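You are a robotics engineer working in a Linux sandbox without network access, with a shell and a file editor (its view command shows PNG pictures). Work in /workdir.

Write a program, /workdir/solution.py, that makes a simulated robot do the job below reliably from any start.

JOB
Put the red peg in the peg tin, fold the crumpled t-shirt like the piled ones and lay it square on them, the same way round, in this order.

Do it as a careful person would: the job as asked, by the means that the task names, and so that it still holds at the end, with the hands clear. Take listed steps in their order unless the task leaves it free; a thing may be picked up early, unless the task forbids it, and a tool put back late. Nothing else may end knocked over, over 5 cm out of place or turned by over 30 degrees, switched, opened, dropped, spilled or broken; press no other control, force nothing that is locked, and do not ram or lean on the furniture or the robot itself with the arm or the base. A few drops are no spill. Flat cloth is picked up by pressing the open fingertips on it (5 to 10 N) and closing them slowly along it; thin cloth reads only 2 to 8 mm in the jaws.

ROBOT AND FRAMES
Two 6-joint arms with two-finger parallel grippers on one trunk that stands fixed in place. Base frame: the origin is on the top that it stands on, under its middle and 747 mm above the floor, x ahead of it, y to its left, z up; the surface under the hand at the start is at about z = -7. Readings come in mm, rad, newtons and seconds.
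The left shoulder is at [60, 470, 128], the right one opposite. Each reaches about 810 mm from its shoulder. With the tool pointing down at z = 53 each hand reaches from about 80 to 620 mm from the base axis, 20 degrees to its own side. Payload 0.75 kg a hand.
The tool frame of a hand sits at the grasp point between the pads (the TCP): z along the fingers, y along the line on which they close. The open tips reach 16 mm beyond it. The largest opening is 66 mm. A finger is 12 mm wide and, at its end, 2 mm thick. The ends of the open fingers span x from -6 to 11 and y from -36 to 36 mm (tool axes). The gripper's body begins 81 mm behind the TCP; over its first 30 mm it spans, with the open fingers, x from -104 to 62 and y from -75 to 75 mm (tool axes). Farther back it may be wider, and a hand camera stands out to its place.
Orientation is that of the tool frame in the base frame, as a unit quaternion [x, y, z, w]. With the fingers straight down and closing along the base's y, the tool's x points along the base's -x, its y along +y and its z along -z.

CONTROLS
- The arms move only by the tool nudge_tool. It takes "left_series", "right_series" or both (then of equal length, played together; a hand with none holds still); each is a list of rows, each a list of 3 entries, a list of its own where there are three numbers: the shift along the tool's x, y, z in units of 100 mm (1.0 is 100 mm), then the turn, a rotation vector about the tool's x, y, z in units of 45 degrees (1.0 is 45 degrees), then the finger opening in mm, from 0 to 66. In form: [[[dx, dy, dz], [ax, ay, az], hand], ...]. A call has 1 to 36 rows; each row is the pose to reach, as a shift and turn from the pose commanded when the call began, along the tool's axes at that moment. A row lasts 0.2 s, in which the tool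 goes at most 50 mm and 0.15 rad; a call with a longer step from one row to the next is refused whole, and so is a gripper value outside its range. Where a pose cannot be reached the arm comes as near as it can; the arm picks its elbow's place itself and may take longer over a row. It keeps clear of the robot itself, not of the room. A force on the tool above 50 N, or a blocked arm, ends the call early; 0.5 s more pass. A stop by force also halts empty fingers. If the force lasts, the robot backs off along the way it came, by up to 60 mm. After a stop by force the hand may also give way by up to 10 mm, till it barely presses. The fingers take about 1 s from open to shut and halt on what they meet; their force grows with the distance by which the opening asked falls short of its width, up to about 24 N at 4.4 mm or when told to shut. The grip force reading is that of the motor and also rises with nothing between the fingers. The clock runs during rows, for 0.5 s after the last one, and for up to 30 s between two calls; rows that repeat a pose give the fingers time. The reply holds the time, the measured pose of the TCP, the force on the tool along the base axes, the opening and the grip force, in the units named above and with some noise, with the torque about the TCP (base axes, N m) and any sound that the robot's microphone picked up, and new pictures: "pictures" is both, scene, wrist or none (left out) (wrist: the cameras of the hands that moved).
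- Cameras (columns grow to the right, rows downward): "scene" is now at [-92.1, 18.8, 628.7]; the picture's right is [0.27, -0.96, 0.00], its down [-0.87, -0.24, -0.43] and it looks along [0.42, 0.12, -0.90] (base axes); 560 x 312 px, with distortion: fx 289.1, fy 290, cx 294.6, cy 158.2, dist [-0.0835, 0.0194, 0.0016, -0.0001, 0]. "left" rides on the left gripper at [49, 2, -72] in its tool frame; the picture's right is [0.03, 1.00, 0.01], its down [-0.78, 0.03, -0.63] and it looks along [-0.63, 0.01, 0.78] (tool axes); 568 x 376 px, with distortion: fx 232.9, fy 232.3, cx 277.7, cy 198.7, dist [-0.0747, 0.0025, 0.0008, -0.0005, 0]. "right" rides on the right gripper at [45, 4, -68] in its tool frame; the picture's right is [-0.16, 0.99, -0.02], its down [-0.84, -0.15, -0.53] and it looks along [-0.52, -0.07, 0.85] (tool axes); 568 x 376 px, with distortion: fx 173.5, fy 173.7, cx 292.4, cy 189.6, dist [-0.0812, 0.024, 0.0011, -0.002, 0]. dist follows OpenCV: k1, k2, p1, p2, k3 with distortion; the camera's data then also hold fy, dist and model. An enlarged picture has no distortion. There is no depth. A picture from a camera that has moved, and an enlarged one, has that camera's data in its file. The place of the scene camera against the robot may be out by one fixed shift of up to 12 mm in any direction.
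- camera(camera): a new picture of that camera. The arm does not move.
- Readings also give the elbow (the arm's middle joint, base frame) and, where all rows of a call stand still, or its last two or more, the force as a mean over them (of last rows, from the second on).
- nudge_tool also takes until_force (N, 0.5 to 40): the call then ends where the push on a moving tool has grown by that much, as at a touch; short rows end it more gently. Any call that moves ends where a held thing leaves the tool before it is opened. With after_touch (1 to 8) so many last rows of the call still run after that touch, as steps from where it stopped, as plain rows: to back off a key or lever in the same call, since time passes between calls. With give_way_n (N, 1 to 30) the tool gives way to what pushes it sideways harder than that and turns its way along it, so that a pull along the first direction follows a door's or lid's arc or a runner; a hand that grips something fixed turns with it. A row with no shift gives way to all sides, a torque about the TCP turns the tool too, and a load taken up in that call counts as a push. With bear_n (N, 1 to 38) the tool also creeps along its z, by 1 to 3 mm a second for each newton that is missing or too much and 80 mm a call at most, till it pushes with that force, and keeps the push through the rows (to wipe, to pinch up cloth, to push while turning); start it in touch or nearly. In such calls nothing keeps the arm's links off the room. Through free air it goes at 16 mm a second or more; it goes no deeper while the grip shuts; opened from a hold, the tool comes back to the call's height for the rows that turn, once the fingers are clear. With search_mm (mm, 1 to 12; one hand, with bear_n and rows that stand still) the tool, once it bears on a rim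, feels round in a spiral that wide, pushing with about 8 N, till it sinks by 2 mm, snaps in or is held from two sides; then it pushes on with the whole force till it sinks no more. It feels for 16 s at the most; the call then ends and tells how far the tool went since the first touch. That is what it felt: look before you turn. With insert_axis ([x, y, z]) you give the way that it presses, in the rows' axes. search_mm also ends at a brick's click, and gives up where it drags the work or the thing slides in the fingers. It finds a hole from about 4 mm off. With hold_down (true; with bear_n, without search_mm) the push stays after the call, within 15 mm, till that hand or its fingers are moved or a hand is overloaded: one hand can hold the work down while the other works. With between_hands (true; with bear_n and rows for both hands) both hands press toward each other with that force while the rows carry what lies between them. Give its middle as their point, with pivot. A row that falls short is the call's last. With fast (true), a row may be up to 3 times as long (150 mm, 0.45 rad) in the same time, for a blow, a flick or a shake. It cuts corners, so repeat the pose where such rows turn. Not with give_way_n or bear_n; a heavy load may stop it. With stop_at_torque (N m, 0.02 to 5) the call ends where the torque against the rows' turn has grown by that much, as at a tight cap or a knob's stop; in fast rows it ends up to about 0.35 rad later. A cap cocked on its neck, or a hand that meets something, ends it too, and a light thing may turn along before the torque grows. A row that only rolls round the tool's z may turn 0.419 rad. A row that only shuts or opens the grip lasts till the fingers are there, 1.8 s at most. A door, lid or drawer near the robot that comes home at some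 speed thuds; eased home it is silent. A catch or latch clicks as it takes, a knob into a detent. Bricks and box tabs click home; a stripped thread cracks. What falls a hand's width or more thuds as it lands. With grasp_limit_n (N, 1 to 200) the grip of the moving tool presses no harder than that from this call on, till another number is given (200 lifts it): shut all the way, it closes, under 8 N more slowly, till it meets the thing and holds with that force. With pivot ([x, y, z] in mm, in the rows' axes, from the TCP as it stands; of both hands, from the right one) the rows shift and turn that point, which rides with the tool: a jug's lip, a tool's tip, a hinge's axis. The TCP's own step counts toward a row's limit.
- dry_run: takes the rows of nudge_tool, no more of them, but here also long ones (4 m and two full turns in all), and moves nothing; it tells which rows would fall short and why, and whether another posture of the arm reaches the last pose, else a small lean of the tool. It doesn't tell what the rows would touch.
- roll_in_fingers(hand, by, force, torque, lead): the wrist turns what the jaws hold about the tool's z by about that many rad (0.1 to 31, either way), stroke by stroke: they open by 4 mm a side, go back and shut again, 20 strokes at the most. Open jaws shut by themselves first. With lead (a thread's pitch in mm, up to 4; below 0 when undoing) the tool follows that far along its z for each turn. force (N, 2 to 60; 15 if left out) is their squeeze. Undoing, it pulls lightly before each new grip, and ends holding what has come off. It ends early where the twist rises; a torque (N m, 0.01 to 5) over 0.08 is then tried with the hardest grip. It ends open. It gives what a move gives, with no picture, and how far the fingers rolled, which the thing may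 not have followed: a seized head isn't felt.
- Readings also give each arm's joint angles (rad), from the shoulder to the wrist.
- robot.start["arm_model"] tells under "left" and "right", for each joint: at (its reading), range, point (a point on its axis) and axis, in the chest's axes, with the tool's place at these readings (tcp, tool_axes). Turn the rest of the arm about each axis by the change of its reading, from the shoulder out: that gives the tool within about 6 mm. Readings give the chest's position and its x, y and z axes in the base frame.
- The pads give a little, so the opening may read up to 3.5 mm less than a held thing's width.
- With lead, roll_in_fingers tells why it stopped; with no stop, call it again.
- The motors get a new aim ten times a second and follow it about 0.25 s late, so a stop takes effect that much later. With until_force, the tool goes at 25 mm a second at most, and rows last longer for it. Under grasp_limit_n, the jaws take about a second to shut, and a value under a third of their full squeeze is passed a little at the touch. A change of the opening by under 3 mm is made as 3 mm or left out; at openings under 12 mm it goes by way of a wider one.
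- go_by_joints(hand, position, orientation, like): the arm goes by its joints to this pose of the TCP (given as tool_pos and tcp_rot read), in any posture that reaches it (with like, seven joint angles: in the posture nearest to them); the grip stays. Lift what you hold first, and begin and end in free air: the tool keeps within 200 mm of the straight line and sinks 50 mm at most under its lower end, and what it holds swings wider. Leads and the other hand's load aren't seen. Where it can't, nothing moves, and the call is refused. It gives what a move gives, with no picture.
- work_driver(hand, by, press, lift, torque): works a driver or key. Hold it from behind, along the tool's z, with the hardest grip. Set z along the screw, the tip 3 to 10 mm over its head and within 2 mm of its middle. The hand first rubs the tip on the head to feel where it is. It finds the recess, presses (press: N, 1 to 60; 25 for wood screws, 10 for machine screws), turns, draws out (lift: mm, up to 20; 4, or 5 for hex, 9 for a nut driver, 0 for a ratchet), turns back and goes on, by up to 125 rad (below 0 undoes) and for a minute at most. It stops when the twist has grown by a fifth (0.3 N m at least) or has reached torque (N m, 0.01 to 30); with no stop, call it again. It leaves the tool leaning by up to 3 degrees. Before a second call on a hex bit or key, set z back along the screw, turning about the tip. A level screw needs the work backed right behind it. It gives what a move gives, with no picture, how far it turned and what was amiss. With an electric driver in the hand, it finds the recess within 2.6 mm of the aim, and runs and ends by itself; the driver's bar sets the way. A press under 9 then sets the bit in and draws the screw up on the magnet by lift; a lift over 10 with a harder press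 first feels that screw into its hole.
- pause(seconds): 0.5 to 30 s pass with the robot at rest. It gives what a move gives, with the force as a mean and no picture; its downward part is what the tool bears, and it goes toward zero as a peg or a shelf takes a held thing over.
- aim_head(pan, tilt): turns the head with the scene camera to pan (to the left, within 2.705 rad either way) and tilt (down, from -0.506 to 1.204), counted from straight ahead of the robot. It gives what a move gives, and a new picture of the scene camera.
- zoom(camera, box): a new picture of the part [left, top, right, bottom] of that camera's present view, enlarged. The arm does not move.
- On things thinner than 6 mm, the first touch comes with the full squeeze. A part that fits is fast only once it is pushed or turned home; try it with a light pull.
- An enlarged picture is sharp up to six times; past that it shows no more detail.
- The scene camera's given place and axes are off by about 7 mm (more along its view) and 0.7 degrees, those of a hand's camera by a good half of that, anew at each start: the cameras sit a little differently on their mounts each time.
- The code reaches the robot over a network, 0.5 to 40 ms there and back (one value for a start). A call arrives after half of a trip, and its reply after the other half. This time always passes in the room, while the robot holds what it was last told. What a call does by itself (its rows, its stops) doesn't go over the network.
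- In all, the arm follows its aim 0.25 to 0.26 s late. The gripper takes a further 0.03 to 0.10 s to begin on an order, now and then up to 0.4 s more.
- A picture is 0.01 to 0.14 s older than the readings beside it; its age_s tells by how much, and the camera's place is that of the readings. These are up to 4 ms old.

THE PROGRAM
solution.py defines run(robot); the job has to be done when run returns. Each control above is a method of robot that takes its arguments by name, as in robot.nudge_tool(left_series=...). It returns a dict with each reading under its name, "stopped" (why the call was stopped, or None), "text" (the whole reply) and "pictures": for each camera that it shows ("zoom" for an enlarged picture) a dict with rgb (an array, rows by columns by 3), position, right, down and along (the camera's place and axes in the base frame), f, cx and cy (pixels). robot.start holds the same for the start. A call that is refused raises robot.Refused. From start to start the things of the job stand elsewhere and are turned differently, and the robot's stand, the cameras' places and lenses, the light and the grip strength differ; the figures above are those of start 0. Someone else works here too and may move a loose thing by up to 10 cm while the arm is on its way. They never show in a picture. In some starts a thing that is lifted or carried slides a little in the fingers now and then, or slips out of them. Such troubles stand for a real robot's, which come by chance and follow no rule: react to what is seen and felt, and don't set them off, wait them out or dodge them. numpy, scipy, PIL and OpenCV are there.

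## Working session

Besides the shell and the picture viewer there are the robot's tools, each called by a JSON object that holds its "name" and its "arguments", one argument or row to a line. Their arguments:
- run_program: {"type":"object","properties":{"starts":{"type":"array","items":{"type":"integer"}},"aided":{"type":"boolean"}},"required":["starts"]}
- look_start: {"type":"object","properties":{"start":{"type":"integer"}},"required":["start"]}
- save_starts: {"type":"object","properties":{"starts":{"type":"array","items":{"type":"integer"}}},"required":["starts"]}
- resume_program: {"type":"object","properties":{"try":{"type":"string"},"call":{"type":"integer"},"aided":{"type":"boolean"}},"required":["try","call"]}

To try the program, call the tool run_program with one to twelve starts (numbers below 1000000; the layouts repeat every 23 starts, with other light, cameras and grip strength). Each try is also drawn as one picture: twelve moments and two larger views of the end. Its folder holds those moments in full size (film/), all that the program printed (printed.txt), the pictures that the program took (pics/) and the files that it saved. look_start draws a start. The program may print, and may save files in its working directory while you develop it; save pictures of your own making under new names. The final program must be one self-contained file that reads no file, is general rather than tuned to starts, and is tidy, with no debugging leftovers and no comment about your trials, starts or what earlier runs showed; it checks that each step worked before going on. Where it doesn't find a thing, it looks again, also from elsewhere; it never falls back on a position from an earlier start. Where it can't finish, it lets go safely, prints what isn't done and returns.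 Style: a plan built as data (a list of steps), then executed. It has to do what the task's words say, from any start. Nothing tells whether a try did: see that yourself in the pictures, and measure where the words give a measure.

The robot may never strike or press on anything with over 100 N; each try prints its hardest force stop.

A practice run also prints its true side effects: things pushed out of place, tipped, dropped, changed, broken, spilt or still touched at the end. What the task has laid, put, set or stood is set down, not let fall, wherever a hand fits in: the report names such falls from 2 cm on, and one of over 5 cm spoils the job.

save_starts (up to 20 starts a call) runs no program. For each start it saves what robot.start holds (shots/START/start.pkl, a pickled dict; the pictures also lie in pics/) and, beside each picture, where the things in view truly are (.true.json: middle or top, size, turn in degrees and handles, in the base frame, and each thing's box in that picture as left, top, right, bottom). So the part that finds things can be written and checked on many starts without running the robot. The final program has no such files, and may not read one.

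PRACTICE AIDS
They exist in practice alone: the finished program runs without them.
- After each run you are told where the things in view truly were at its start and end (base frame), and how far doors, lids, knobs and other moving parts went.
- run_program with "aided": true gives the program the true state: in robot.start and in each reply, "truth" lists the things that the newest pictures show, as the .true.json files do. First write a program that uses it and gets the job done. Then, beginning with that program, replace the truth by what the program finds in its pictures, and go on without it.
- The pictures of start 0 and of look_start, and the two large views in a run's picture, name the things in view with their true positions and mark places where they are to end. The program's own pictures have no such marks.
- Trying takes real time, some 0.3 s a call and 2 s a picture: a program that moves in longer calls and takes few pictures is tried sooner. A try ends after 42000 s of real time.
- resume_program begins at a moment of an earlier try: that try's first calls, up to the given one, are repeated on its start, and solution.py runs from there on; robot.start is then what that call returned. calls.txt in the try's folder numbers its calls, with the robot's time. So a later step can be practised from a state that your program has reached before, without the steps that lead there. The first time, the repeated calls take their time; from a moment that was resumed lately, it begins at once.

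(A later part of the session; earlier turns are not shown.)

```bash
cd /workdir && cat src/00_head.py src/10_motion.py src/20_camera.py
```

```text
"""Put the red peg in its tin, fold the crumpled t-shirt and lay it on the pile."""

from collections import Counter, namedtuple
from contextlib import suppress

import cv2
import numpy as np
from scipy.optimize import least_squares, minimize
from scipy.spatial.transform import Rotation


# ---------------------------------------------------------------- geometry

HANDS = ("left", "right")
SIDE = {"left": 1.0, "right": -1.0}
UP = np.array([0.0, 0.0, 1.0])
FINGERS_DOWN = Rotation.from_quat([0, 1, 0, 0])
TIP = 16.0  # from the TCP to the fingertips
WIDE = 66.0  # largest opening
ROW_S = 0.2
SAG = 0.02  # mm that a hand hangs below its aim, for each mm from the shoulder
SPRING_LEVER = 540.0  # at this distance from the shoulder the arm gives 1 mm to a newton
# Balls (x, y, z, radius) that enclose a hand, from its fingertips in tool axes, and the trunk with its head.
HAND_BALLS = np.array([(0, 62, -112, 22), (0, -62, -112, 22), (-72, 0, -125, 36), (62, 0, -95, 30),
                       (0, 0, -60, 22), (0, 0, -150, 45), (0, 0, -216, 48)], float)
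TRUNK_BALLS = np.array([(-0.146 * z, 0, z, 28 if z < 600 else 70) for z in range(30, 631, 30)])


class Trouble(Exception):
    """A step did not work."""


class Miss(Trouble):
    """A step did not get under way, and has left things as they were."""


def vec(*values):
    return np.array(values, float)


def unit(v):
    v = np.asarray(v, float)
    return v / max(np.linalg.norm(v), 1e-9)


def at(xy, z):
    return vec(xy[0], xy[1], z)


def heading(v):
    return np.degrees(np.arctan2(v[1], v[0]))


def direction(degrees):
    return vec(np.cos(np.radians(degrees)), np.sin(np.radians(degrees)))


def wrap(degrees, period=360.0):
    return (degrees + period / 2) % period - period / 2


def turn(yaw):
    return Rotation.from_euler("z", yaw, degrees=True)


def pointing(yaw, lean=0.0, toward=None):
    """Fingers down, closing across the heading `yaw`, with the tips leaned to the heading `toward`."""
    d = direction(yaw if toward is None else toward)
    tilt = Rotation.from_rotvec(np.radians(lean) * vec(d[1], -d[0], 0))
    return tilt * turn(yaw) * FINGERS_DOWN


def hand_balls(tip, rot):
    """Centre and radius of each ball round a hand in this pose."""
    return zip(tip + rot.apply(HAND_BALLS[:, :3]), HAND_BALLS[:, 3])


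def trunk_gap(tip, rot):
    """The room between the trunk and a hand in this pose."""
    return min((np.linalg.norm(TRUNK_BALLS[:, :3] - centre, axis=1) - TRUNK_BALLS[:, 3]).min() - radius
               for centre, radius in hand_balls(tip, rot))


# ---------------------------------------------------------------- arms

Way = namedtuple("Way", "tip rot opening", defaults=(None, None, None))
Posture = namedtuple("Posture", "stretch roll bend spin")


class Arms:
    """Moves the fingertips through poses given in the base frame."""

    def __init__(self, robot):
        self.robot = robot
        self.reading = robot.start
        self.shoulder, self.links, self.aim = {}, {}, {}
        self.offset = {hand: np.zeros(3) for hand in HANDS}
        for hand in HANDS:
            model = robot.start["arm_model"][hand]
            chain = np.array([model["point"][i] for i in (1, 3, 5)] + [model["tcp"]])
            self.shoulder[hand] = chain[0] + robot.start["chest position"]
            self.links[hand] = np.linalg.norm(np.diff(chain, axis=0), axis=1)
            self.aim[hand] = Way(self.tip(hand), self.rot(hand), min(self.opening(hand), WIDE))

    def rot(self, hand):
        return Rotation.from_quat(self.reading[hand + "_tcp_rot"])

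    def tip(self, hand):
        return self.reading[hand + "_tool_pos"] + TIP * self.rot(hand).apply(UP) + self.offset[hand]

    def correct(self, hand, shift):
        """Take note that the fingertips lie this far from where they are read."""
        self.offset[hand] = self.offset[hand] + shift
        self.aim[hand] = self.aim[hand]._replace(tip=self.aim[hand].tip + shift)

    def opening(self, hand):
        return self.reading[hand + "_opening"]

    def push(self, hand):
        """The force with which a hand presses down."""
        return self.reading[hand + "_contact_force"][2]

    def bearing(self, hand, point):
        """Heading from the shoulder to a point."""
        return heading(np.asarray(point[:2]) - self.shoulder[hand][:2])

    def posture(self, hand, tip, rot):
        """Stretch of the arm (1 is straight) and its wrist angles in a pose, elbow up."""
        upper, fore, palm = self.links[hand]
        _, across, along = rot.as_matrix().T
        wrist = tip - (palm + TIP) * along - self.shoulder[hand]
        span = np.linalg.norm(wrist)
        out = unit(at(wrist, 0))
        hinge = np.cross(UP, out)
        rise = np.arcsin(wrist[2] / span) + np.arccos(
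            np.clip((upper**2 + span**2 - fore**2) / (2 * upper * span), -1, 1))
        forearm = unit(wrist - upper * (np.cos(rise) * out + np.sin(rise) * UP))
        axis = unit(np.cross(forearm, along))
        return Posture(span / (upper + fore),
                       np.arctan2(np.cross(hinge, axis) @ forearm, hinge @ axis),
                       np.arccos(np.clip(forearm @ along, -1, 1)),
                       np.arctan2(np.cross(axis, across) @ along, axis @ across))

    def reaches(self, hand, tip, rot):
        p = self.posture(hand, self.upheld(hand, Way(tip)).tip, rot)
        return p.stretch < 0.98 and abs(p.roll) < 1.8 and 0.3 < p.bend < 2.05 and abs(p.spin) < 2.8

    def leaning(self, hand, tip, yaw=None, least=0.0):
        """The pose with the smallest lean away from the shoulder that reaches `tip`."""
        tip = np.asarray(tip, float)
        toward = self.bearing(hand, tip)
        for lean in np.arange(least, 100, 2.0):
            rot = pointing(toward if yaw is None else yaw, lean, toward)
            if self.reaches(hand, tip, rot):
                return Way(tip, rot)
        raise Trouble(f"the {hand} hand cannot reach {np.round(tip)}")

    def upheld(self, hand, way):
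        """The aim that ends up at `way`, given that the arm sags."""
        if way.tip is None:
            return way
        return way._replace(tip=way.tip + SAG * np.linalg.norm((way.tip - self.shoulder[hand])[:2]) * UP)

    def move(self, ways, speed=220.0, **options):
        """Go through waypoints ({hand: Way or list of Ways}); unset fields stay as they are."""
        ways = {h: w if isinstance(w, list) else [w] for h, w in ways.items()}
        now = {h: self.aim[h] for h in ways}
        rows = []
        for leg in zip(*ways.values()):
            goal = {h: Way(*(old if new is None else new for old, new in zip(now[h], w)))
                    for h, w in zip(ways, leg)}
            shift = {h: goal[h].tip - now[h].tip for h in ways}
            twist = {h: (goal[h].rot * now[h].rot.inv()).as_rotvec() for h in ways}
            count = max(1, *(int(np.ceil(max(np.linalg.norm(shift[h]) / (speed * ROW_S),
                                             np.linalg.norm(twist[h]) / 0.145))) for h in ways))
            rows += [{h: Way(now[h].tip + part * shift[h],
                             Rotation.from_rotvec(part * twist[h]) * now[h].rot, goal[h].opening)
                      for h in ways} for part in np.arange(1, count + 1) / count]
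            now = rows[-1]
        for first in range(0, len(rows), 36):
            if not self.play(rows[first:first + 36], **options):
                return False
        return True

    def play(self, rows, **options):
        """One call of nudge_tool; True if it ran to its end."""
        series = {}
        for hand in rows[0]:
            back = self.aim[hand].rot.inv()
            series[hand + "_series"] = [
                [((back.apply(w.tip - self.aim[hand].tip - TIP * w.rot.apply(UP)) + TIP * UP) / 100).tolist(),
                 ((back * w.rot).as_rotvec() / (np.pi / 4)).tolist(), float(w.opening)]
                for w in (row[hand] for row in rows)]
        self.reading = self.robot.nudge_tool(**series, **options)
        text = self.reading["text"]
        whole = not self.reading["stopped"] and "out of reach" not in text
        for hand, last in rows[-1].items():
            if whole:
                self.aim[hand] = last
            elif "on the row's line" in text:
                start = self.aim[hand].tip
                line = unit(last.tip - start)
                self.aim[hand] = last._replace(tip=start + line * ((self.tip(hand) - start) @ line))
            else:
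                self.aim[hand] = Way(self.tip(hand), self.rot(hand), last.opening)
        return whole

    def grip(self, hands, opening):
        self.move({h: Way(opening=opening) for h in hands})

    def lag(self, hand):
        """How far the fingertips rest from where they were sent."""
        return self.tip(hand) - self.aim[hand].tip

    def press(self, rows, force, **options):
        """Play rows while the hands creep toward pressing with this force, and note where that leaves their aims."""
        self.play(rows, bear_n=force, **options)
        for hand in rows[0]:
            lever = np.linalg.norm((self.tip(hand) - self.shoulder[hand])[:2])
            sunk = self.push(hand) * (lever / SPRING_LEVER) ** 2
            self.aim[hand] = self.aim[hand]._replace(tip=at(self.aim[hand].tip, self.tip(hand)[2] - sunk))

    def bear(self, hand, rows=7, force=5.0):
        """Creep down until the hand presses with this force."""
        self.press([{hand: self.aim[hand]}] * rows, force, insert_axis=self.aim[hand].rot.inv().apply(-UP).tolist())

    def wipe(self, slides, rows=8, force=5.0):
        """Slide the fingertips ({hand: shift}) while they press."""
        self.press([{h: self.aim[h]._replace(tip=self.aim[h].tip + part * slide) for h, slide in slides.items()}
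                    for part in np.arange(1, rows + 1) / rows], force)

# ---------------------------------------------------------------- cameras

class Picture:
    """A picture with its camera; `error` shifts (mm) and turns (rad) the camera in its own axes."""

    def __init__(self, data, error=np.zeros(6)):
        self.data, self.rgb = data, data["rgb"]
        axes = np.array([data["right"], data["down"], data["along"]], float).T
        self.position = data["position"] + axes @ error[:3]
        self.axes = axes @ Rotation.from_rotvec(error[3:6]).as_matrix()
        self.focal = vec(data["f"], data.get("fy", data["f"]))
        self.centre = vec(data["cx"], data["cy"])
        self.radial = data.get("dist", (0, 0))[:2]

    def bulge(self, flat):
        r2 = np.minimum((flat**2).sum(-1, keepdims=True), 5.0)
        return 1 + self.radial[0] * r2 + self.radial[1] * r2**2

    def project(self, points):
        local = (points - self.position) @ self.axes
        flat = local[..., :2] / np.maximum(local[..., 2:], 1.0)
        return self.centre + self.focal * flat * self.bulge(flat)

    def ray(self, pixels):
        flat = seen = (pixels - self.centre) / self.focal
        for _ in range(8):
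            flat = seen / self.bulge(flat)
        return flat @ self.axes[:, :2].T + self.axes[:, 2]

    def on_level(self, pixels, z):
        """Where (x, y) the rays of these pixels meet the level `z`."""
        ray = self.ray(pixels)
        return self.position[:2] + ray[..., :2] * (z - self.position[2]) / np.minimum(ray[..., 2:], -1e-3)


def find_fingertips(picture, tip, rot):
    """The pixel where the dark wedge of the shut fingers ends, and how well it fits (0 to 1)."""
    _, across, along = rot.as_matrix().T

    def wedge(length, margin=0):
        half = 1.5 + 0.48 * length
        outline = tip + np.array([1.5 * across, half * across - length * along,
                                  -half * across - length * along, -1.5 * across])
        pixels = picture.project(outline) - picture.project(tip) + 100
        mask = cv2.fillPoly(np.zeros((201, 201), np.uint8), [np.round(pixels * 16).astype(np.int32)], 1, shift=4)
        return cv2.dilate(mask, disc(margin)) > 0

    red = channels(picture)[0]
    dark, light = np.percentile(red, (4, 70))
    finger = np.clip(2 * (light - red) / max(light - dark, 0.1) - 0.5, 0, 1)
    inner, ring = wedge(28), wedge(22, 12) & ~wedge(60)
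    _, fit, _, pixel = cv2.minMaxLoc(cv2.filter2D(finger, -1, inner / inner.sum() - ring / ring.sum()))
    return vec(*pixel), fit


def channels(picture):
    """Logarithms of red, green and blue, whose differences do not change with the light."""
    return cv2.split(np.log(cv2.GaussianBlur(picture.rgb.astype(np.float32), (0, 0), 0.8) + 8))


def disc(radius):
    return cv2.getStructuringElement(cv2.MORPH_ELLIPSE, (2 * radius + 1,) * 2)


def patches(mask):
    """Outer outlines (column, row) of the patches of a mask, largest first."""
    found = cv2.findContours(mask.astype(np.uint8), cv2.RETR_EXTERNAL, cv2.CHAIN_APPROX_NONE)[0]
    return [c[:, 0] for c in sorted(found, key=cv2.contourArea, reverse=True)]


def filled(shape, outlines):
    return cv2.fillPoly(np.zeros(shape, np.uint8), outlines, 1)


def area(outline):
    return cv2.contourArea(outline.astype(np.float32))


def middle_of(outline):
    moments = cv2.moments(outline.astype(np.float32))
    return vec(moments["m10"], moments["m01"]) / moments["m00"]


def depth_in(outline, point):
    """How far a point lies inside an outline; below 0 outside."""
    return cv2.pointPolygonTest(outline.astype(np.float32), (float(point[0]), float(point[1])), True)


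class Box(namedtuple("Box", "centre yaw length width", defaults=(0.0, 0.0))):
    """A rectangle on the table; its own axes run along `yaw` and to the left of it."""

    @classmethod
    def around(cls, outline):
        centre, (a, b), angle = cv2.minAreaRect(outline.astype(np.float32))
        return cls(vec(*centre), wrap(angle if a >= b else angle + 90, 180), max(a, b), min(a, b))

    @property
    def axes(self):
        return np.array([direction(self.yaw), direction(self.yaw + 90)])

    @property
    def outline(self):
        return self.centre + vec((1, 1), (-1, 1), (-1, -1), (1, -1)) * (self.length / 2, self.width / 2) @ self.axes

    def point(self, along, across):
        return self.centre + vec(along, across) @ self.axes

    def local(self, points):
        return (points - self.centre) @ self.axes.T

    def beyond(self, points):
        """How far points lie outside the rectangle's sides; below 0 inside."""
        return (np.abs(self.local(points)) - (self.length / 2, self.width / 2)).max(-1)
```

```bash
cd /workdir && cat src/30_things.py
```

```text
# ---------------------------------------------------------------- things on the table

GRID = 1.5  # mm to a cell of the view from above
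PEG_SIZE, TIN_SIZE = (70.0, 20.0), (139.0, 73.0)
TRUNK_FOOT, ARM_FEET = 66.0, 325.0  # the robot's own feet end and begin this far from its middle
TIN_HEIGHT, PILE_HEIGHT, BASKET_HEIGHT, PEG_HEIGHT = 34.0, 41.0, 74.0, 16.0


class View:
    """A region ((x, y) low and high) of the table as one picture shows it."""

    def __init__(self, picture, region, table):
        self.picture, self.table, self.low = picture, table, vec(*region[0])
        self.xy = np.dstack(np.meshgrid(*(np.arange(a, b, GRID) for a, b in zip(*region)), indexing="ij"))
        self.red, self.green, self.blue = channels(picture)
        rows, columns = self.red.shape
        seen = picture.on_level(np.dstack(np.meshgrid(np.arange(columns), np.arange(rows))), table)
        self.within = ((seen > region[0]) & (seen < region[1])).all(-1)

    def above(self, image, height):
        """An image of the picture's size, seen from above as if it all lay at this height."""
        points = np.dstack([self.xy, np.full(self.xy.shape[:2], self.table + height)])
        return cv2.remap(image.astype(np.float32), self.picture.project(points).astype(np.float32),
                         None, cv2.INTER_LINEAR)

    def footprints(self, mask, *heights):
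        """Outlines (x, y) of the masked things, whose sides are upright between these heights."""
        cells = np.all([self.above(mask, height) > 0.5 for height in heights], axis=0)
        return [self.low + GRID * patch[:, ::-1] for patch in patches(cells)]

    def closed(self, mask, gap):
        """The mask with its gaps of up to about so many mm filled."""
        radius = int(np.ceil(gap * self.picture.focal[0] / 1440))
        return cv2.morphologyEx(mask.astype(np.uint8), cv2.MORPH_CLOSE, disc(radius))

    def best_box(self, marks, size, pattern, least):
        """The box whose marks best fit a pattern (weight by distance beyond its sides) and end there, or None."""
        cells = np.dstack(np.mgrid[-62:63, -62:63]) * GRID
        best = None
        for yaw in range(0, 180, 5):
            beyond = Box(0, yaw, *size).beyond(cells)
            inner, ring = np.clip(pattern(beyond), 0, 1), (beyond > 3) & (beyond < 13)
            weights = inner / inner.sum() - 1.3 * ring / ring.sum()
            _, fit, _, (column, row) = cv2.minMaxLoc(cv2.filter2D(marks, -1, weights, borderType=cv2.BORDER_CONSTANT))
            if fit > least:
                least, best = fit, Box(self.xy[row, column], yaw, *size)
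        View.best = least  # DEV
        return best

    def cloth(self):
        """Pixels of the green shirts, with their prints."""
        over_red, over_both = self.green - self.red, 2 * self.green - self.red - self.blue
        mask = self.within & (over_red > 0.2) & (over_both > 0.25)
        if mask.any():
            mask = ((over_red > max(0.5 * np.median(over_red[mask]) - 0.09, 0.06))
                    & (over_both > 0.6 * np.median(over_both[mask]) - 0.14) & (self.green > self.blue - 0.12))
        return filled(mask.shape, patches(cv2.morphologyEx(mask.astype(np.uint8), cv2.MORPH_OPEN, disc(1))))


def find_peg(view, tin):
    """The peg-sized bar outside the tin that is redder and more sharply drawn than the table, or None."""
    red, green, blue = (view.above(c - np.median(c[view.within]), 0.6 * PEG_HEIGHT)
                        for c in (view.red, view.green, view.blue))
    warm = (red - green > -0.25) & (2 * green - red - blue < 0.25) & (red > -1.2)
    warm = cv2.erode(cv2.morphologyEx(warm.astype(np.float32), cv2.MORPH_CLOSE, disc(4)), disc(3))
    warm *= (np.linalg.norm(view.xy, axis=-1) > TRUNK_FOOT) & (np.abs(view.xy[..., 1]) < ARM_FEET)
    warm *= (tin.beyond(view.xy) > 3) & (view.above(view.cloth(), 8) < 0.5)

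    def relief(image, cells):
        return image - cv2.GaussianBlur(image * warm, (0, 0), cells) / (cv2.GaussianBlur(warm, (0, 0), cells) + 1e-3)

    redness = np.maximum(relief(red - green, 20) + 0.3 * np.minimum(relief(red, 20), 0), 0)
    marks = warm * np.minimum(redness + 1.6 * np.maximum(np.abs(relief(green, 3)) - 0.03, 0), 0.4)
    return view.best_box(marks, PEG_SIZE, lambda beyond: 0.5 - beyond / 4, 0.15)


def find_tin(view):
    """The box drawn by the thin, bright, yellow rim of the tin, or None."""
    rim = cv2.morphologyEx(view.above(view.green, TIN_HEIGHT), cv2.MORPH_TOPHAT, disc(3))
    rim *= view.above(np.minimum(view.green - view.blue - 0.2, view.red - view.green + 0.05), TIN_HEIGHT) > 0
    marks = cv2.dilate(np.clip(10 * rim - 0.7, 0, 1), disc(2))
    tin = view.best_box(marks, vec(*TIN_SIZE) + 12, lambda beyond: 2 - np.abs(beyond + 6), 0.36)
    if tin is None:
        return None
    near = tin.beyond(view.xy) < 12

    def misfit(x):
        on_line = np.exp(-(Box(x[:2], *x[2:]).beyond(view.xy[near]) / 4) ** 2)
        return -on_line @ np.minimum(rim[near], 0.4)

    x = minimize(misfit, np.r_[tin.centre, tin.yaw, TIN_SIZE], method="L-BFGS-B").x
    return Box(x[:2], *x[2:])


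def red_area_in(view, tin):
    """How much (square mm) of the mouth of the tin is clearly redder than the tin itself."""
    warmth, depth = (view.above(tint, TIN_HEIGHT)[tin.beyond(view.xy) < -8]
                     for tint in (view.red - view.green, view.red + 0.5 * view.blue - 1.5 * view.green))
    return ((warmth > np.median(warmth) + 0.25) & (depth > np.median(depth) + 0.35)).sum() * GRID**2


def free_place_in(view, tin):
    """A place in the tin, away from the blue pegs that lie there already."""
    taken = tin.local(view.xy[(tin.beyond(view.xy) < 0) & (view.above(view.blue - view.red, PEG_HEIGHT) > 0.1)])
    return tin.point(*(-np.clip(taken.mean(0), (-14, -10), (14, 10)))) if len(taken) else tin.centre


def find_basket(view):
    """The outline of the largest pale thing, or None."""
    pale = view.blue - view.cloth()
    mask = view.closed(view.within & (pale > np.median(pale[view.within]) + 0.45), 9)
    outlines = view.footprints(filled(mask.shape, [cv2.convexHull(patch) for patch in patches(mask)]), BASKET_HEIGHT)
    return outlines[0] if outlines else None


def find_pile(view):
    for outline in view.footprints(view.cloth(), 8, PILE_HEIGHT - 6):
        box = Box.around(outline)
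        if 190 < box.length < 290 and 150 < box.width < 240 and area(outline) > 0.85 * box.length * box.width:
            return box
    return None


def loose_cloth(view, pile, *heights):
    """Outlines of the cloth that is not the pile."""
    mask = view.cloth()
    grown = pile._replace(length=pile.length + 22, width=pile.width + 18).outline
    corners = view.picture.project(np.array([at(xy, view.table + z) for xy in grown for z in (5, PILE_HEIGHT)]))
    cv2.fillPoly(mask, [cv2.convexHull(corners.astype(np.int32))], 0)
    return [outline for outline in view.footprints(view.closed(mask, 16), *heights) if area(outline) > 500]


def find_print(view, outline, height):
    """The middle of the pale print on the chest within this outline, or None."""
    cells = np.round((outline - view.low) / GRID).astype(np.int32)[:, ::-1]
    inside = cv2.erode(filled(view.xy.shape[:2], [cells]), disc(10)) > 0
    if not inside.any():
        return None
    tint, light = view.above(view.red - view.blue, height), view.above(view.red, height)
    vivid = min(np.median(view.above(view.green - view.red, height)[inside]), 0.48)
    pale = inside & (tint > np.median(tint[inside]) + 0.25 * vivid) & (light > np.median(light[inside]) + 0.43 * vivid)
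    pale = cv2.morphologyEx(pale.astype(np.uint8), cv2.MORPH_OPEN, disc(1))
    groups = [(pale & filled(pale.shape, [patch])) > 0 for patch in patches(cv2.dilate(pale, disc(10)))]
    ink = view.xy[max(groups, key=np.sum, default=pale > 0)]
    return ink.mean(0) if len(ink) * GRID**2 > 2000 else None


def extent(points, start, end, share=50):
    """How far points (place, reach) reach between two places, as a percentile over that stretch."""
    slices = [points[(points[:, 0] >= a) & (points[:, 0] < a + 5), 1] for a in np.arange(start, end, 5)]
    reaches = [s.max() for s in slices if s.size]
    if not reaches:
        raise Trouble("an edge of the shirt is not where it should be")
    return np.percentile(reaches, share)


class Shape:
    """Cloth in the axes of a frame: u from the collar toward the hem, v to the left."""

    def __init__(self, outlines, frame):
        self.points = frame.local(np.vstack(outlines))

    def side(self, hand, start, end, share=50):
        """How far the cloth reaches to one side between two values of u."""
        return extent(self.points * (1, SIDE[hand]), start, end, share)

    def end(self, way, start, end, share=50):
        """The u of the far (way 1) or near (way -1) end between two values of v."""
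        return way * extent(self.points[:, ::-1] * (1, way), min(start, end), max(start, end), share)

    def corner(self, hand):
        """The u of a far corner and how far it lies to its side, from the edges that meet there."""
        end, out = self.points[np.argmax(self.points @ direction(SIDE[hand] * 40))] * (1, SIDE[hand])
        for _ in range(2):
            end = self.end(1, SIDE[hand] * (out - 45), SIDE[hand] * (out - 12))
            out = self.side(hand, end - 45, end - 12)
        return end, out


Tip = namedtuple("Tip", "point outward")


def tips_of(outline, reach=45.0):
    """The corners that stick out of an outline."""
    way = np.r_[0, np.cumsum(np.linalg.norm(np.diff(outline, axis=0), axis=1))]
    line = np.column_stack([np.interp(np.arange(0, way[-1], 2.0), way, c) for c in outline.T])
    span = int(reach / 2)
    before, after = np.roll(line, span, axis=0) - line, np.roll(line, -span, axis=0) - line
    angle = np.abs(wrap(heading(before.T) - heading(after.T)))
    tips = []
    for i in np.argsort(angle):
        inward = unit(before[i] + after[i])
        if (angle[i] < 130 and depth_in(outline, line[i] + 10 * inward) > 0
                and all(np.linalg.norm(line[i] - tip.point) > 0.8 * reach for tip in tips)):
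            tips.append(Tip(line[i], -inward))
    return tips
```

```bash
cd /workdir && cat src/40_job.py
```

```text
# ---------------------------------------------------------------- looking and handling

HEAD = (0.0, 1.19)  # pan and tilt that show the whole table
OTHER_HEADS = ((0.5, 1.1), (-0.5, 1.1), (0.0, 0.9))
TABLE = ((-140, -380), (590, 380))
WHOLE_VIEW = ((-140, -650), (600, 650))
PEG_REGION = ((20, -380), (520, 240))
BASKET_REGION = ((150, 150), (590, 650))
SIGHTINGS = {"left": ((500, 170), (380, 60), (230, -15), (210, 190)),
             "right": ((500, -200), (360, -60), (230, 15), (150, -230))}
FREE_LANE = ((510, 90), (260, 80))  # where a load is drawn onto the table when it has to be set down
BARE_SPOTS = ((450, 150), (500, 200), (400, 50), (320, -20), (370, 230))


class Job:
    """What the robot knows of the room, and the moves that the steps share."""

    def __init__(self, robot):
        self.robot, self.arms = robot, Arms(robot)
        self.camera_error = np.zeros(6)
        self.head = self.overview = None
        self.table = -5.0
        self.tin = self.pile = self.basket = self.shirt = None
        self.next_tip = None  # near where to lift the shirt if it has to be spread anew
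        self.lifts = 0  # how often the shirt has been lifted by a tip
        self.crease = None  # where (along, across) each hand holds the crease
        self.on_pile = False

    def turn_head(self, head):
        if head != self.head:
            self.head = head
            self.overview = self.robot.aim_head(pan=head[0], tilt=head[1])["pictures"]["scene"]

    def picture_of(self, points):
        """An enlarged picture that takes in these points."""
        pixels = Picture(self.overview, self.camera_error).project(np.array(points, float))
        low, high, whole = pixels.min(0), pixels.max(0), vec(*self.overview["rgb"].shape[1::-1])
        size = whole * np.clip(((high - low) / whole).max(), 1 / 6, 0.99)
        corner = np.clip((low + high - size) / 2, 0, whole - size - 0.01)
        zoom = self.robot.zoom(camera="scene", box=np.r_[corner, corner + size].tolist())
        return Picture(zoom["pictures"]["zoom"], self.camera_error)

    def view(self, region, head=HEAD):
        self.turn_head(head)
        xs, ys = zip(*region)
        return View(self.picture_of([(x, y, self.table + 10) for x in xs for y in ys]), region, self.table)

    def seek(self, name, find, region, last_seen=None):
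        """Find a thing in a region; failing that, look again with the hands away and the head turned."""
        thing = find(self.view(region))
        for head in (HEAD,) + OTHER_HEADS:
            if thing is None:
                self.park()
                thing = find(self.view(TABLE, head))
        if thing is None and last_seen is None:
            raise Trouble(f"cannot see {name}")
        return thing or last_seen

    def obstacles(self):
        """Outline and height of each thing that stands on the table."""
        things = (self.tin.outline, TIN_HEIGHT), (self.pile.outline, PILE_HEIGHT), (self.basket, BASKET_HEIGHT)
        return [thing for thing in things if thing[0] is not None]

    def is_free(self, xy):
        """Whether open fingers can come down on the table here."""
        return all(depth_in(outline, xy) < -26 for outline, _ in self.obstacles())

    def has_room(self, tip, rot):
        """Whether the body of a hand in this pose keeps off the things on the table."""
        return all(np.hypot(min(depth_in(outline, centre), 0), max(centre[2] - self.table - height, 0)) > radius + 9
                   for outline, height in self.obstacles() for centre, radius in hand_balls(tip, rot))

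    def above(self, xy, height):
        return at(xy, self.table + height)

    def park(self, hands=HANDS):
        """Raise the hands and take them to the sides, out of the view."""
        arms = self.arms
        arms.move({h: [arms.leaning(h, at(arms.aim[h].tip, max(arms.aim[h].tip[2], 150))),
                       arms.leaning(h, (300, SIDE[h] * 440, 190))] for h in hands})

    def hover(self, ways, height, clearance=60.0):
        """Bring the fingertips down to `height` over the given poses, making up for the arms' lag."""
        arms = self.arms
        if not arms.move({h: [w._replace(tip=w.tip + (height + clearance) * UP), Way(w.tip + (height + 10) * UP)]
                          for h, w in ways.items()}):
            raise Miss("a hand did not get to its place")
        arms.move({h: Way(w.tip + height * UP - arms.lag(h), arms.aim[h].rot * arms.rot(h).inv() * arms.aim[h].rot)
                   for h, w in ways.items()})

    def lower(self, hand, height):
        """Sink gently to this height over the table, or until something is met; gives the height reached."""
        arms = self.arms
        for tries in range(5):
            left = arms.tip(hand)[2] - self.table - height
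            if left > 1.5 and (tries < 2 or arms.push(hand) < -1):
                arms.move({hand: Way(arms.aim[hand].tip - left * UP)}, speed=25, until_force=6)
        return arms.tip(hand)[2] - self.table

    def pinch(self, ways, outlines=None, thickness=(1, 1), steps=np.zeros((2, 2)), force=7, stages=8):
        """Press the open fingertips on the cloth, shut them and lift a little; gives where each hand took hold.

        More force and more stages of shutting take up more layers. A hand whose bite is thinner than its
        `thickness` lets go and tries again, one of its `steps` further on.
        """
        arms, todo, places = self.arms, ways, {}
        self.hover(ways, 8)
        if outlines:
            self.check_unmoved(outlines)
        for tries_left in (3, 2, 1, 0):
            for hand, way in todo.items():
                arms.bear(hand, rows=force + 2, force=force)
                places[hand] = way.tip[:2]
            closing = {h: [Way(opening=o) for o in np.linspace(w.opening, 0, stages + 1)[1:]] for h, w in todo.items()}
            if not arms.move(closing):
                arms.grip(todo, 0)
            arms.move({h: Way(arms.aim[h].tip + 28 * UP) for h in todo}, speed=60)
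            log('   bite', tries_left, {h: arms.opening(h) for h in todo})  # DEV
            todo = {h: todo[h]._replace(tip=todo[h].tip + at(step, 0))
                    for h, least, step in zip(HANDS, thickness, steps) if h in todo and arms.opening(h) < least}
            if not todo or not tries_left:
                break
            for hand in todo:
                arms.bear(hand)
            arms.move({h: Way(opening=w.opening) for h, w in todo.items()})
            self.hover(todo, 8, 20)
            force += 1
        if not all(map(self.holds, ways)):
            raise Miss("the fingers did not take up the cloth")
        self.next_tip = None
        return places

    def check_unmoved(self, outlines):
        """Check that the shirt shows nowhere but within the outlines that it had."""
        for outline in loose_cloth(self.view(around(outlines[0].mean(0), 330)), self.pile, 6)[:1]:
            if np.percentile([max(depth_in(old, point) for old in outlines) for point in outline[::8]], 12) < -14:
                raise Miss("the shirt has moved")

    def holds(self, hand):
        return self.arms.aim[hand].opening == 0 and self.arms.opening(hand) > 0.6

    def check_hold(self, hands):
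        for hand in hands:
            if not self.holds(hand):
                raise Trouble(f"the {hand} hand has no hold")

    def guide(self, ways, as_measured=False, **options):
        """Go through waypoints, making up for the arms' usual sag, or for the one that they have now."""
        arms = self.arms
        return arms.move({h: [way._replace(tip=way.tip - arms.lag(h)[2] * UP) if as_measured else arms.upheld(h, way)
                              for way in ways[h]] for h in ways}, **options)

    def carry(self, ways, **options):
        """Move with something in the hands and check that it is still there."""
        arrived = self.guide(ways, **options)
        self.check_hold(ways)
        if not arrived:
            raise Trouble("a move was cut short")

    def lay_down(self, hand):
        """Draw what hangs from a hand onto the free part of the table, so that it lies stretched out."""
        arms, (start, end) = self.arms, FREE_LANE
        high = arms.aim[hand].tip[:2] + 40 * unit(start - arms.aim[hand].tip[:2])
        self.guide({hand: [arms.leaning(hand, self.above(xy, z)) for xy, z in ((high, 440), (start, 420), (end, 70))]})

    def let_go(self):
        """Set down whatever the hands hold, and take them away."""
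        arms = self.arms
        raised = [h for h in HANDS if self.holds(h) and arms.tip(h)[2] > self.table + 45]
        for hand in sorted(HANDS, key=lambda h: (h in raised, h == "left")):
            if hand in raised[:1]:
                with suppress(Trouble):
                    self.lay_down(hand)
            if self.holds(hand) and hand not in raised[1:]:
                self.lower(hand, 6)
            arms.grip([hand], min(arms.opening(hand) + 20, WIDE))
            with suppress(Trouble):
                self.park([hand])


def around(xy, reach):
    return xy - reach, xy + reach


# ---------------------------------------------------------------- steps: getting ready

def calibrate(job):
    """Sight the shut fingertips to learn how far camera and arms are out."""
    arms, sights = job.arms, []
    job.turn_head(HEAD)
    arms.grip(HANDS, 0)
    job.park()
    for hand, spots in SIGHTINGS.items():
        for i, spot in enumerate(spots):
            sight = at(spot, 120) - job.overview["position"]
            slant = np.degrees(np.arccos(-unit(sight)[2]))
            rot = pointing(heading(sight) - SIDE[hand] * 20 * (i % 2), max(54 - slant, 0), heading(sight) + 180)
            arms.move({hand: Way(at(spot, 120), rot)})
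            tip = arms.tip(hand)
            picture = job.picture_of([tip + (x, y, 0) for x in (-55, 55) for y in (-55, 55)])
            pixel, fit = find_fingertips(picture, tip, arms.rot(hand))
            if fit > 0.5:
                sights.append((HANDS.index(hand), tip, picture.data, pixel))
        job.park([hand])

    def misses(x):
        return np.array([Picture(data, x[:6]).on_level(pixel, tip[2]) - tip[:2] - x[6:].reshape(2, 2)[k]
                         for k, tip, data, pixel in sights]).reshape(-1, 2)

    usual = vec(9, 9, 11, 0.012, 0.012, 0.012, 4, 2, 4, 2)
    error = least_squares(lambda x: np.r_[misses(x).ravel() / 2, x / usual], 0 * usual, x_scale=usual, loss="soft_l1").x
    if (np.linalg.norm(misses(error), axis=1) < 6).sum() < 5:
        raise Trouble("the fingertips were not seen clearly")
    job.camera_error = error[:6]
    for hand, shift in zip(HANDS, error[6:].reshape(2, 2)):
        arms.correct(hand, at(shift, 0))


def locate_pile(job):
    """Find the pile; its axes run toward the collars, which lie ahead."""
    pile = job.seek("the pile", find_pile, TABLE, job.pile)
    job.pile = find_pile(job.view(around(pile.centre, 165))) or pile


def survey(job):
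    """Find the things that stand on the table."""
    job.tin = job.seek("the peg tin", find_tin, PEG_REGION, job.tin)
    locate_pile(job)
    job.basket = find_basket(job.view(BASKET_REGION))


def feel_table(job):
    """Touch the table on a bare spot to learn its height."""
    arms, view = job.arms, job.view(TABLE)
    things = view.footprints(view.cloth(), 0) + [box.outline for box in (job.tin, find_peg(view, job.tin)) if box]
    things += [job.basket] if job.basket is not None else []
    spot = min(BARE_SPOTS, key=lambda xy: max((depth_in(thing, xy) for thing in things), default=0))
    job.hover({"left": Way(job.above(spot, 0), pointing(arms.bearing("left", spot)), 0)}, 20, 110)
    arms.bear("left", rows=16)
    if abs(arms.tip("left")[2] - job.table) > 17:
        raise Trouble("the table was not felt where it should be")
    job.table = arms.tip("left")[2]
    job.park(["left"])


# ---------------------------------------------------------------- steps: the peg

def peg_holds(job, peg, place):
    """A hand and its orientations to take the peg, to carry it and to lay it lengthwise in the tin."""
    tilts = sorted(((lean, cant) for lean in range(0, 41, 5) for cant in range(-20, 21, 5)),
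                   key=lambda tilt: tilt[0] + 3 * abs(tilt[1]))
    for lean, cant in tilts:
        for hand in ("right", "left"):
            def rots(xy, axis):
                yaws = sorted((axis, axis + 180), key=lambda yaw: abs(wrap(yaw - job.arms.bearing(hand, xy) / 2)))
                poses = [turn(yaw) * Rotation.from_euler("x", cant, degrees=True) * pointing(0, lean) for yaw in yaws]
                return [rot for rot in poses if all(job.arms.reaches(hand, job.above(xy, z), rot) for z in (0, 150))]

            take, lay = rots(peg.centre, peg.yaw), rots(place, job.tin.yaw)
            if take and lay:
                return hand, take[0], job.arms.leaning(hand, job.above(place, 150)).rot, lay[0]
    raise Trouble("the red peg is out of reach")


def stow_peg(job):
    """Set the red peg down in the tin."""
    arms = job.arms
    if peg_is_stowed(job):
        return
    peg = job.seek("the red peg", lambda view: find_peg(view, job.tin), PEG_REGION)
    log("peg", peg, View.best)  # DEV
    hand, take, bring, lay = peg_holds(job, peg, job.tin.centre)
    arms.move({hand: Way(job.above(peg.centre, 150), take, 46)})
    again = find_peg(job.view(around(peg.centre, 150)), job.tin)
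    log("peg", again, View.best)  # DEV
    if again and np.linalg.norm(again.centre - peg.centre) > 20:
        raise Trouble("the red peg has moved")
    job.hover({hand: Way(job.above(peg.centre, 0))}, 24, 20)
    if job.lower(hand, 3) > PEG_HEIGHT - 4:
        raise Trouble("the fingers came down on something")
    arms.grip([hand], 0)
    job.check_hold([hand])
    grasp_height = arms.tip(hand)[2] - job.table
    job.carry({hand: [Way(job.above(peg.centre, 110)), Way(job.above(job.tin.centre, 150), bring), Way(rot=lay)]})

    view = job.view(around(job.tin.centre, 170))
    job.tin = find_tin(view) or job.tin
    place = job.above(free_place_in(view, job.tin), grasp_height)
    job.hover({hand: Way(place)}, TIN_HEIGHT + 8, 30)
    job.lower(hand, grasp_height + 5)
    arms.grip([hand], arms.opening(hand) + 10)
    arms.move({hand: Way(arms.aim[hand].tip + 80 * UP)})
    job.park([hand])
    if not peg_is_stowed(job):
        raise Trouble("the red peg is not in the tin")


def peg_is_stowed(job):
    job.tin = job.seek("the peg tin", find_tin, PEG_REGION)
    return red_area_in(job.view(around(job.tin.centre, 110)), job.tin) > 55
```

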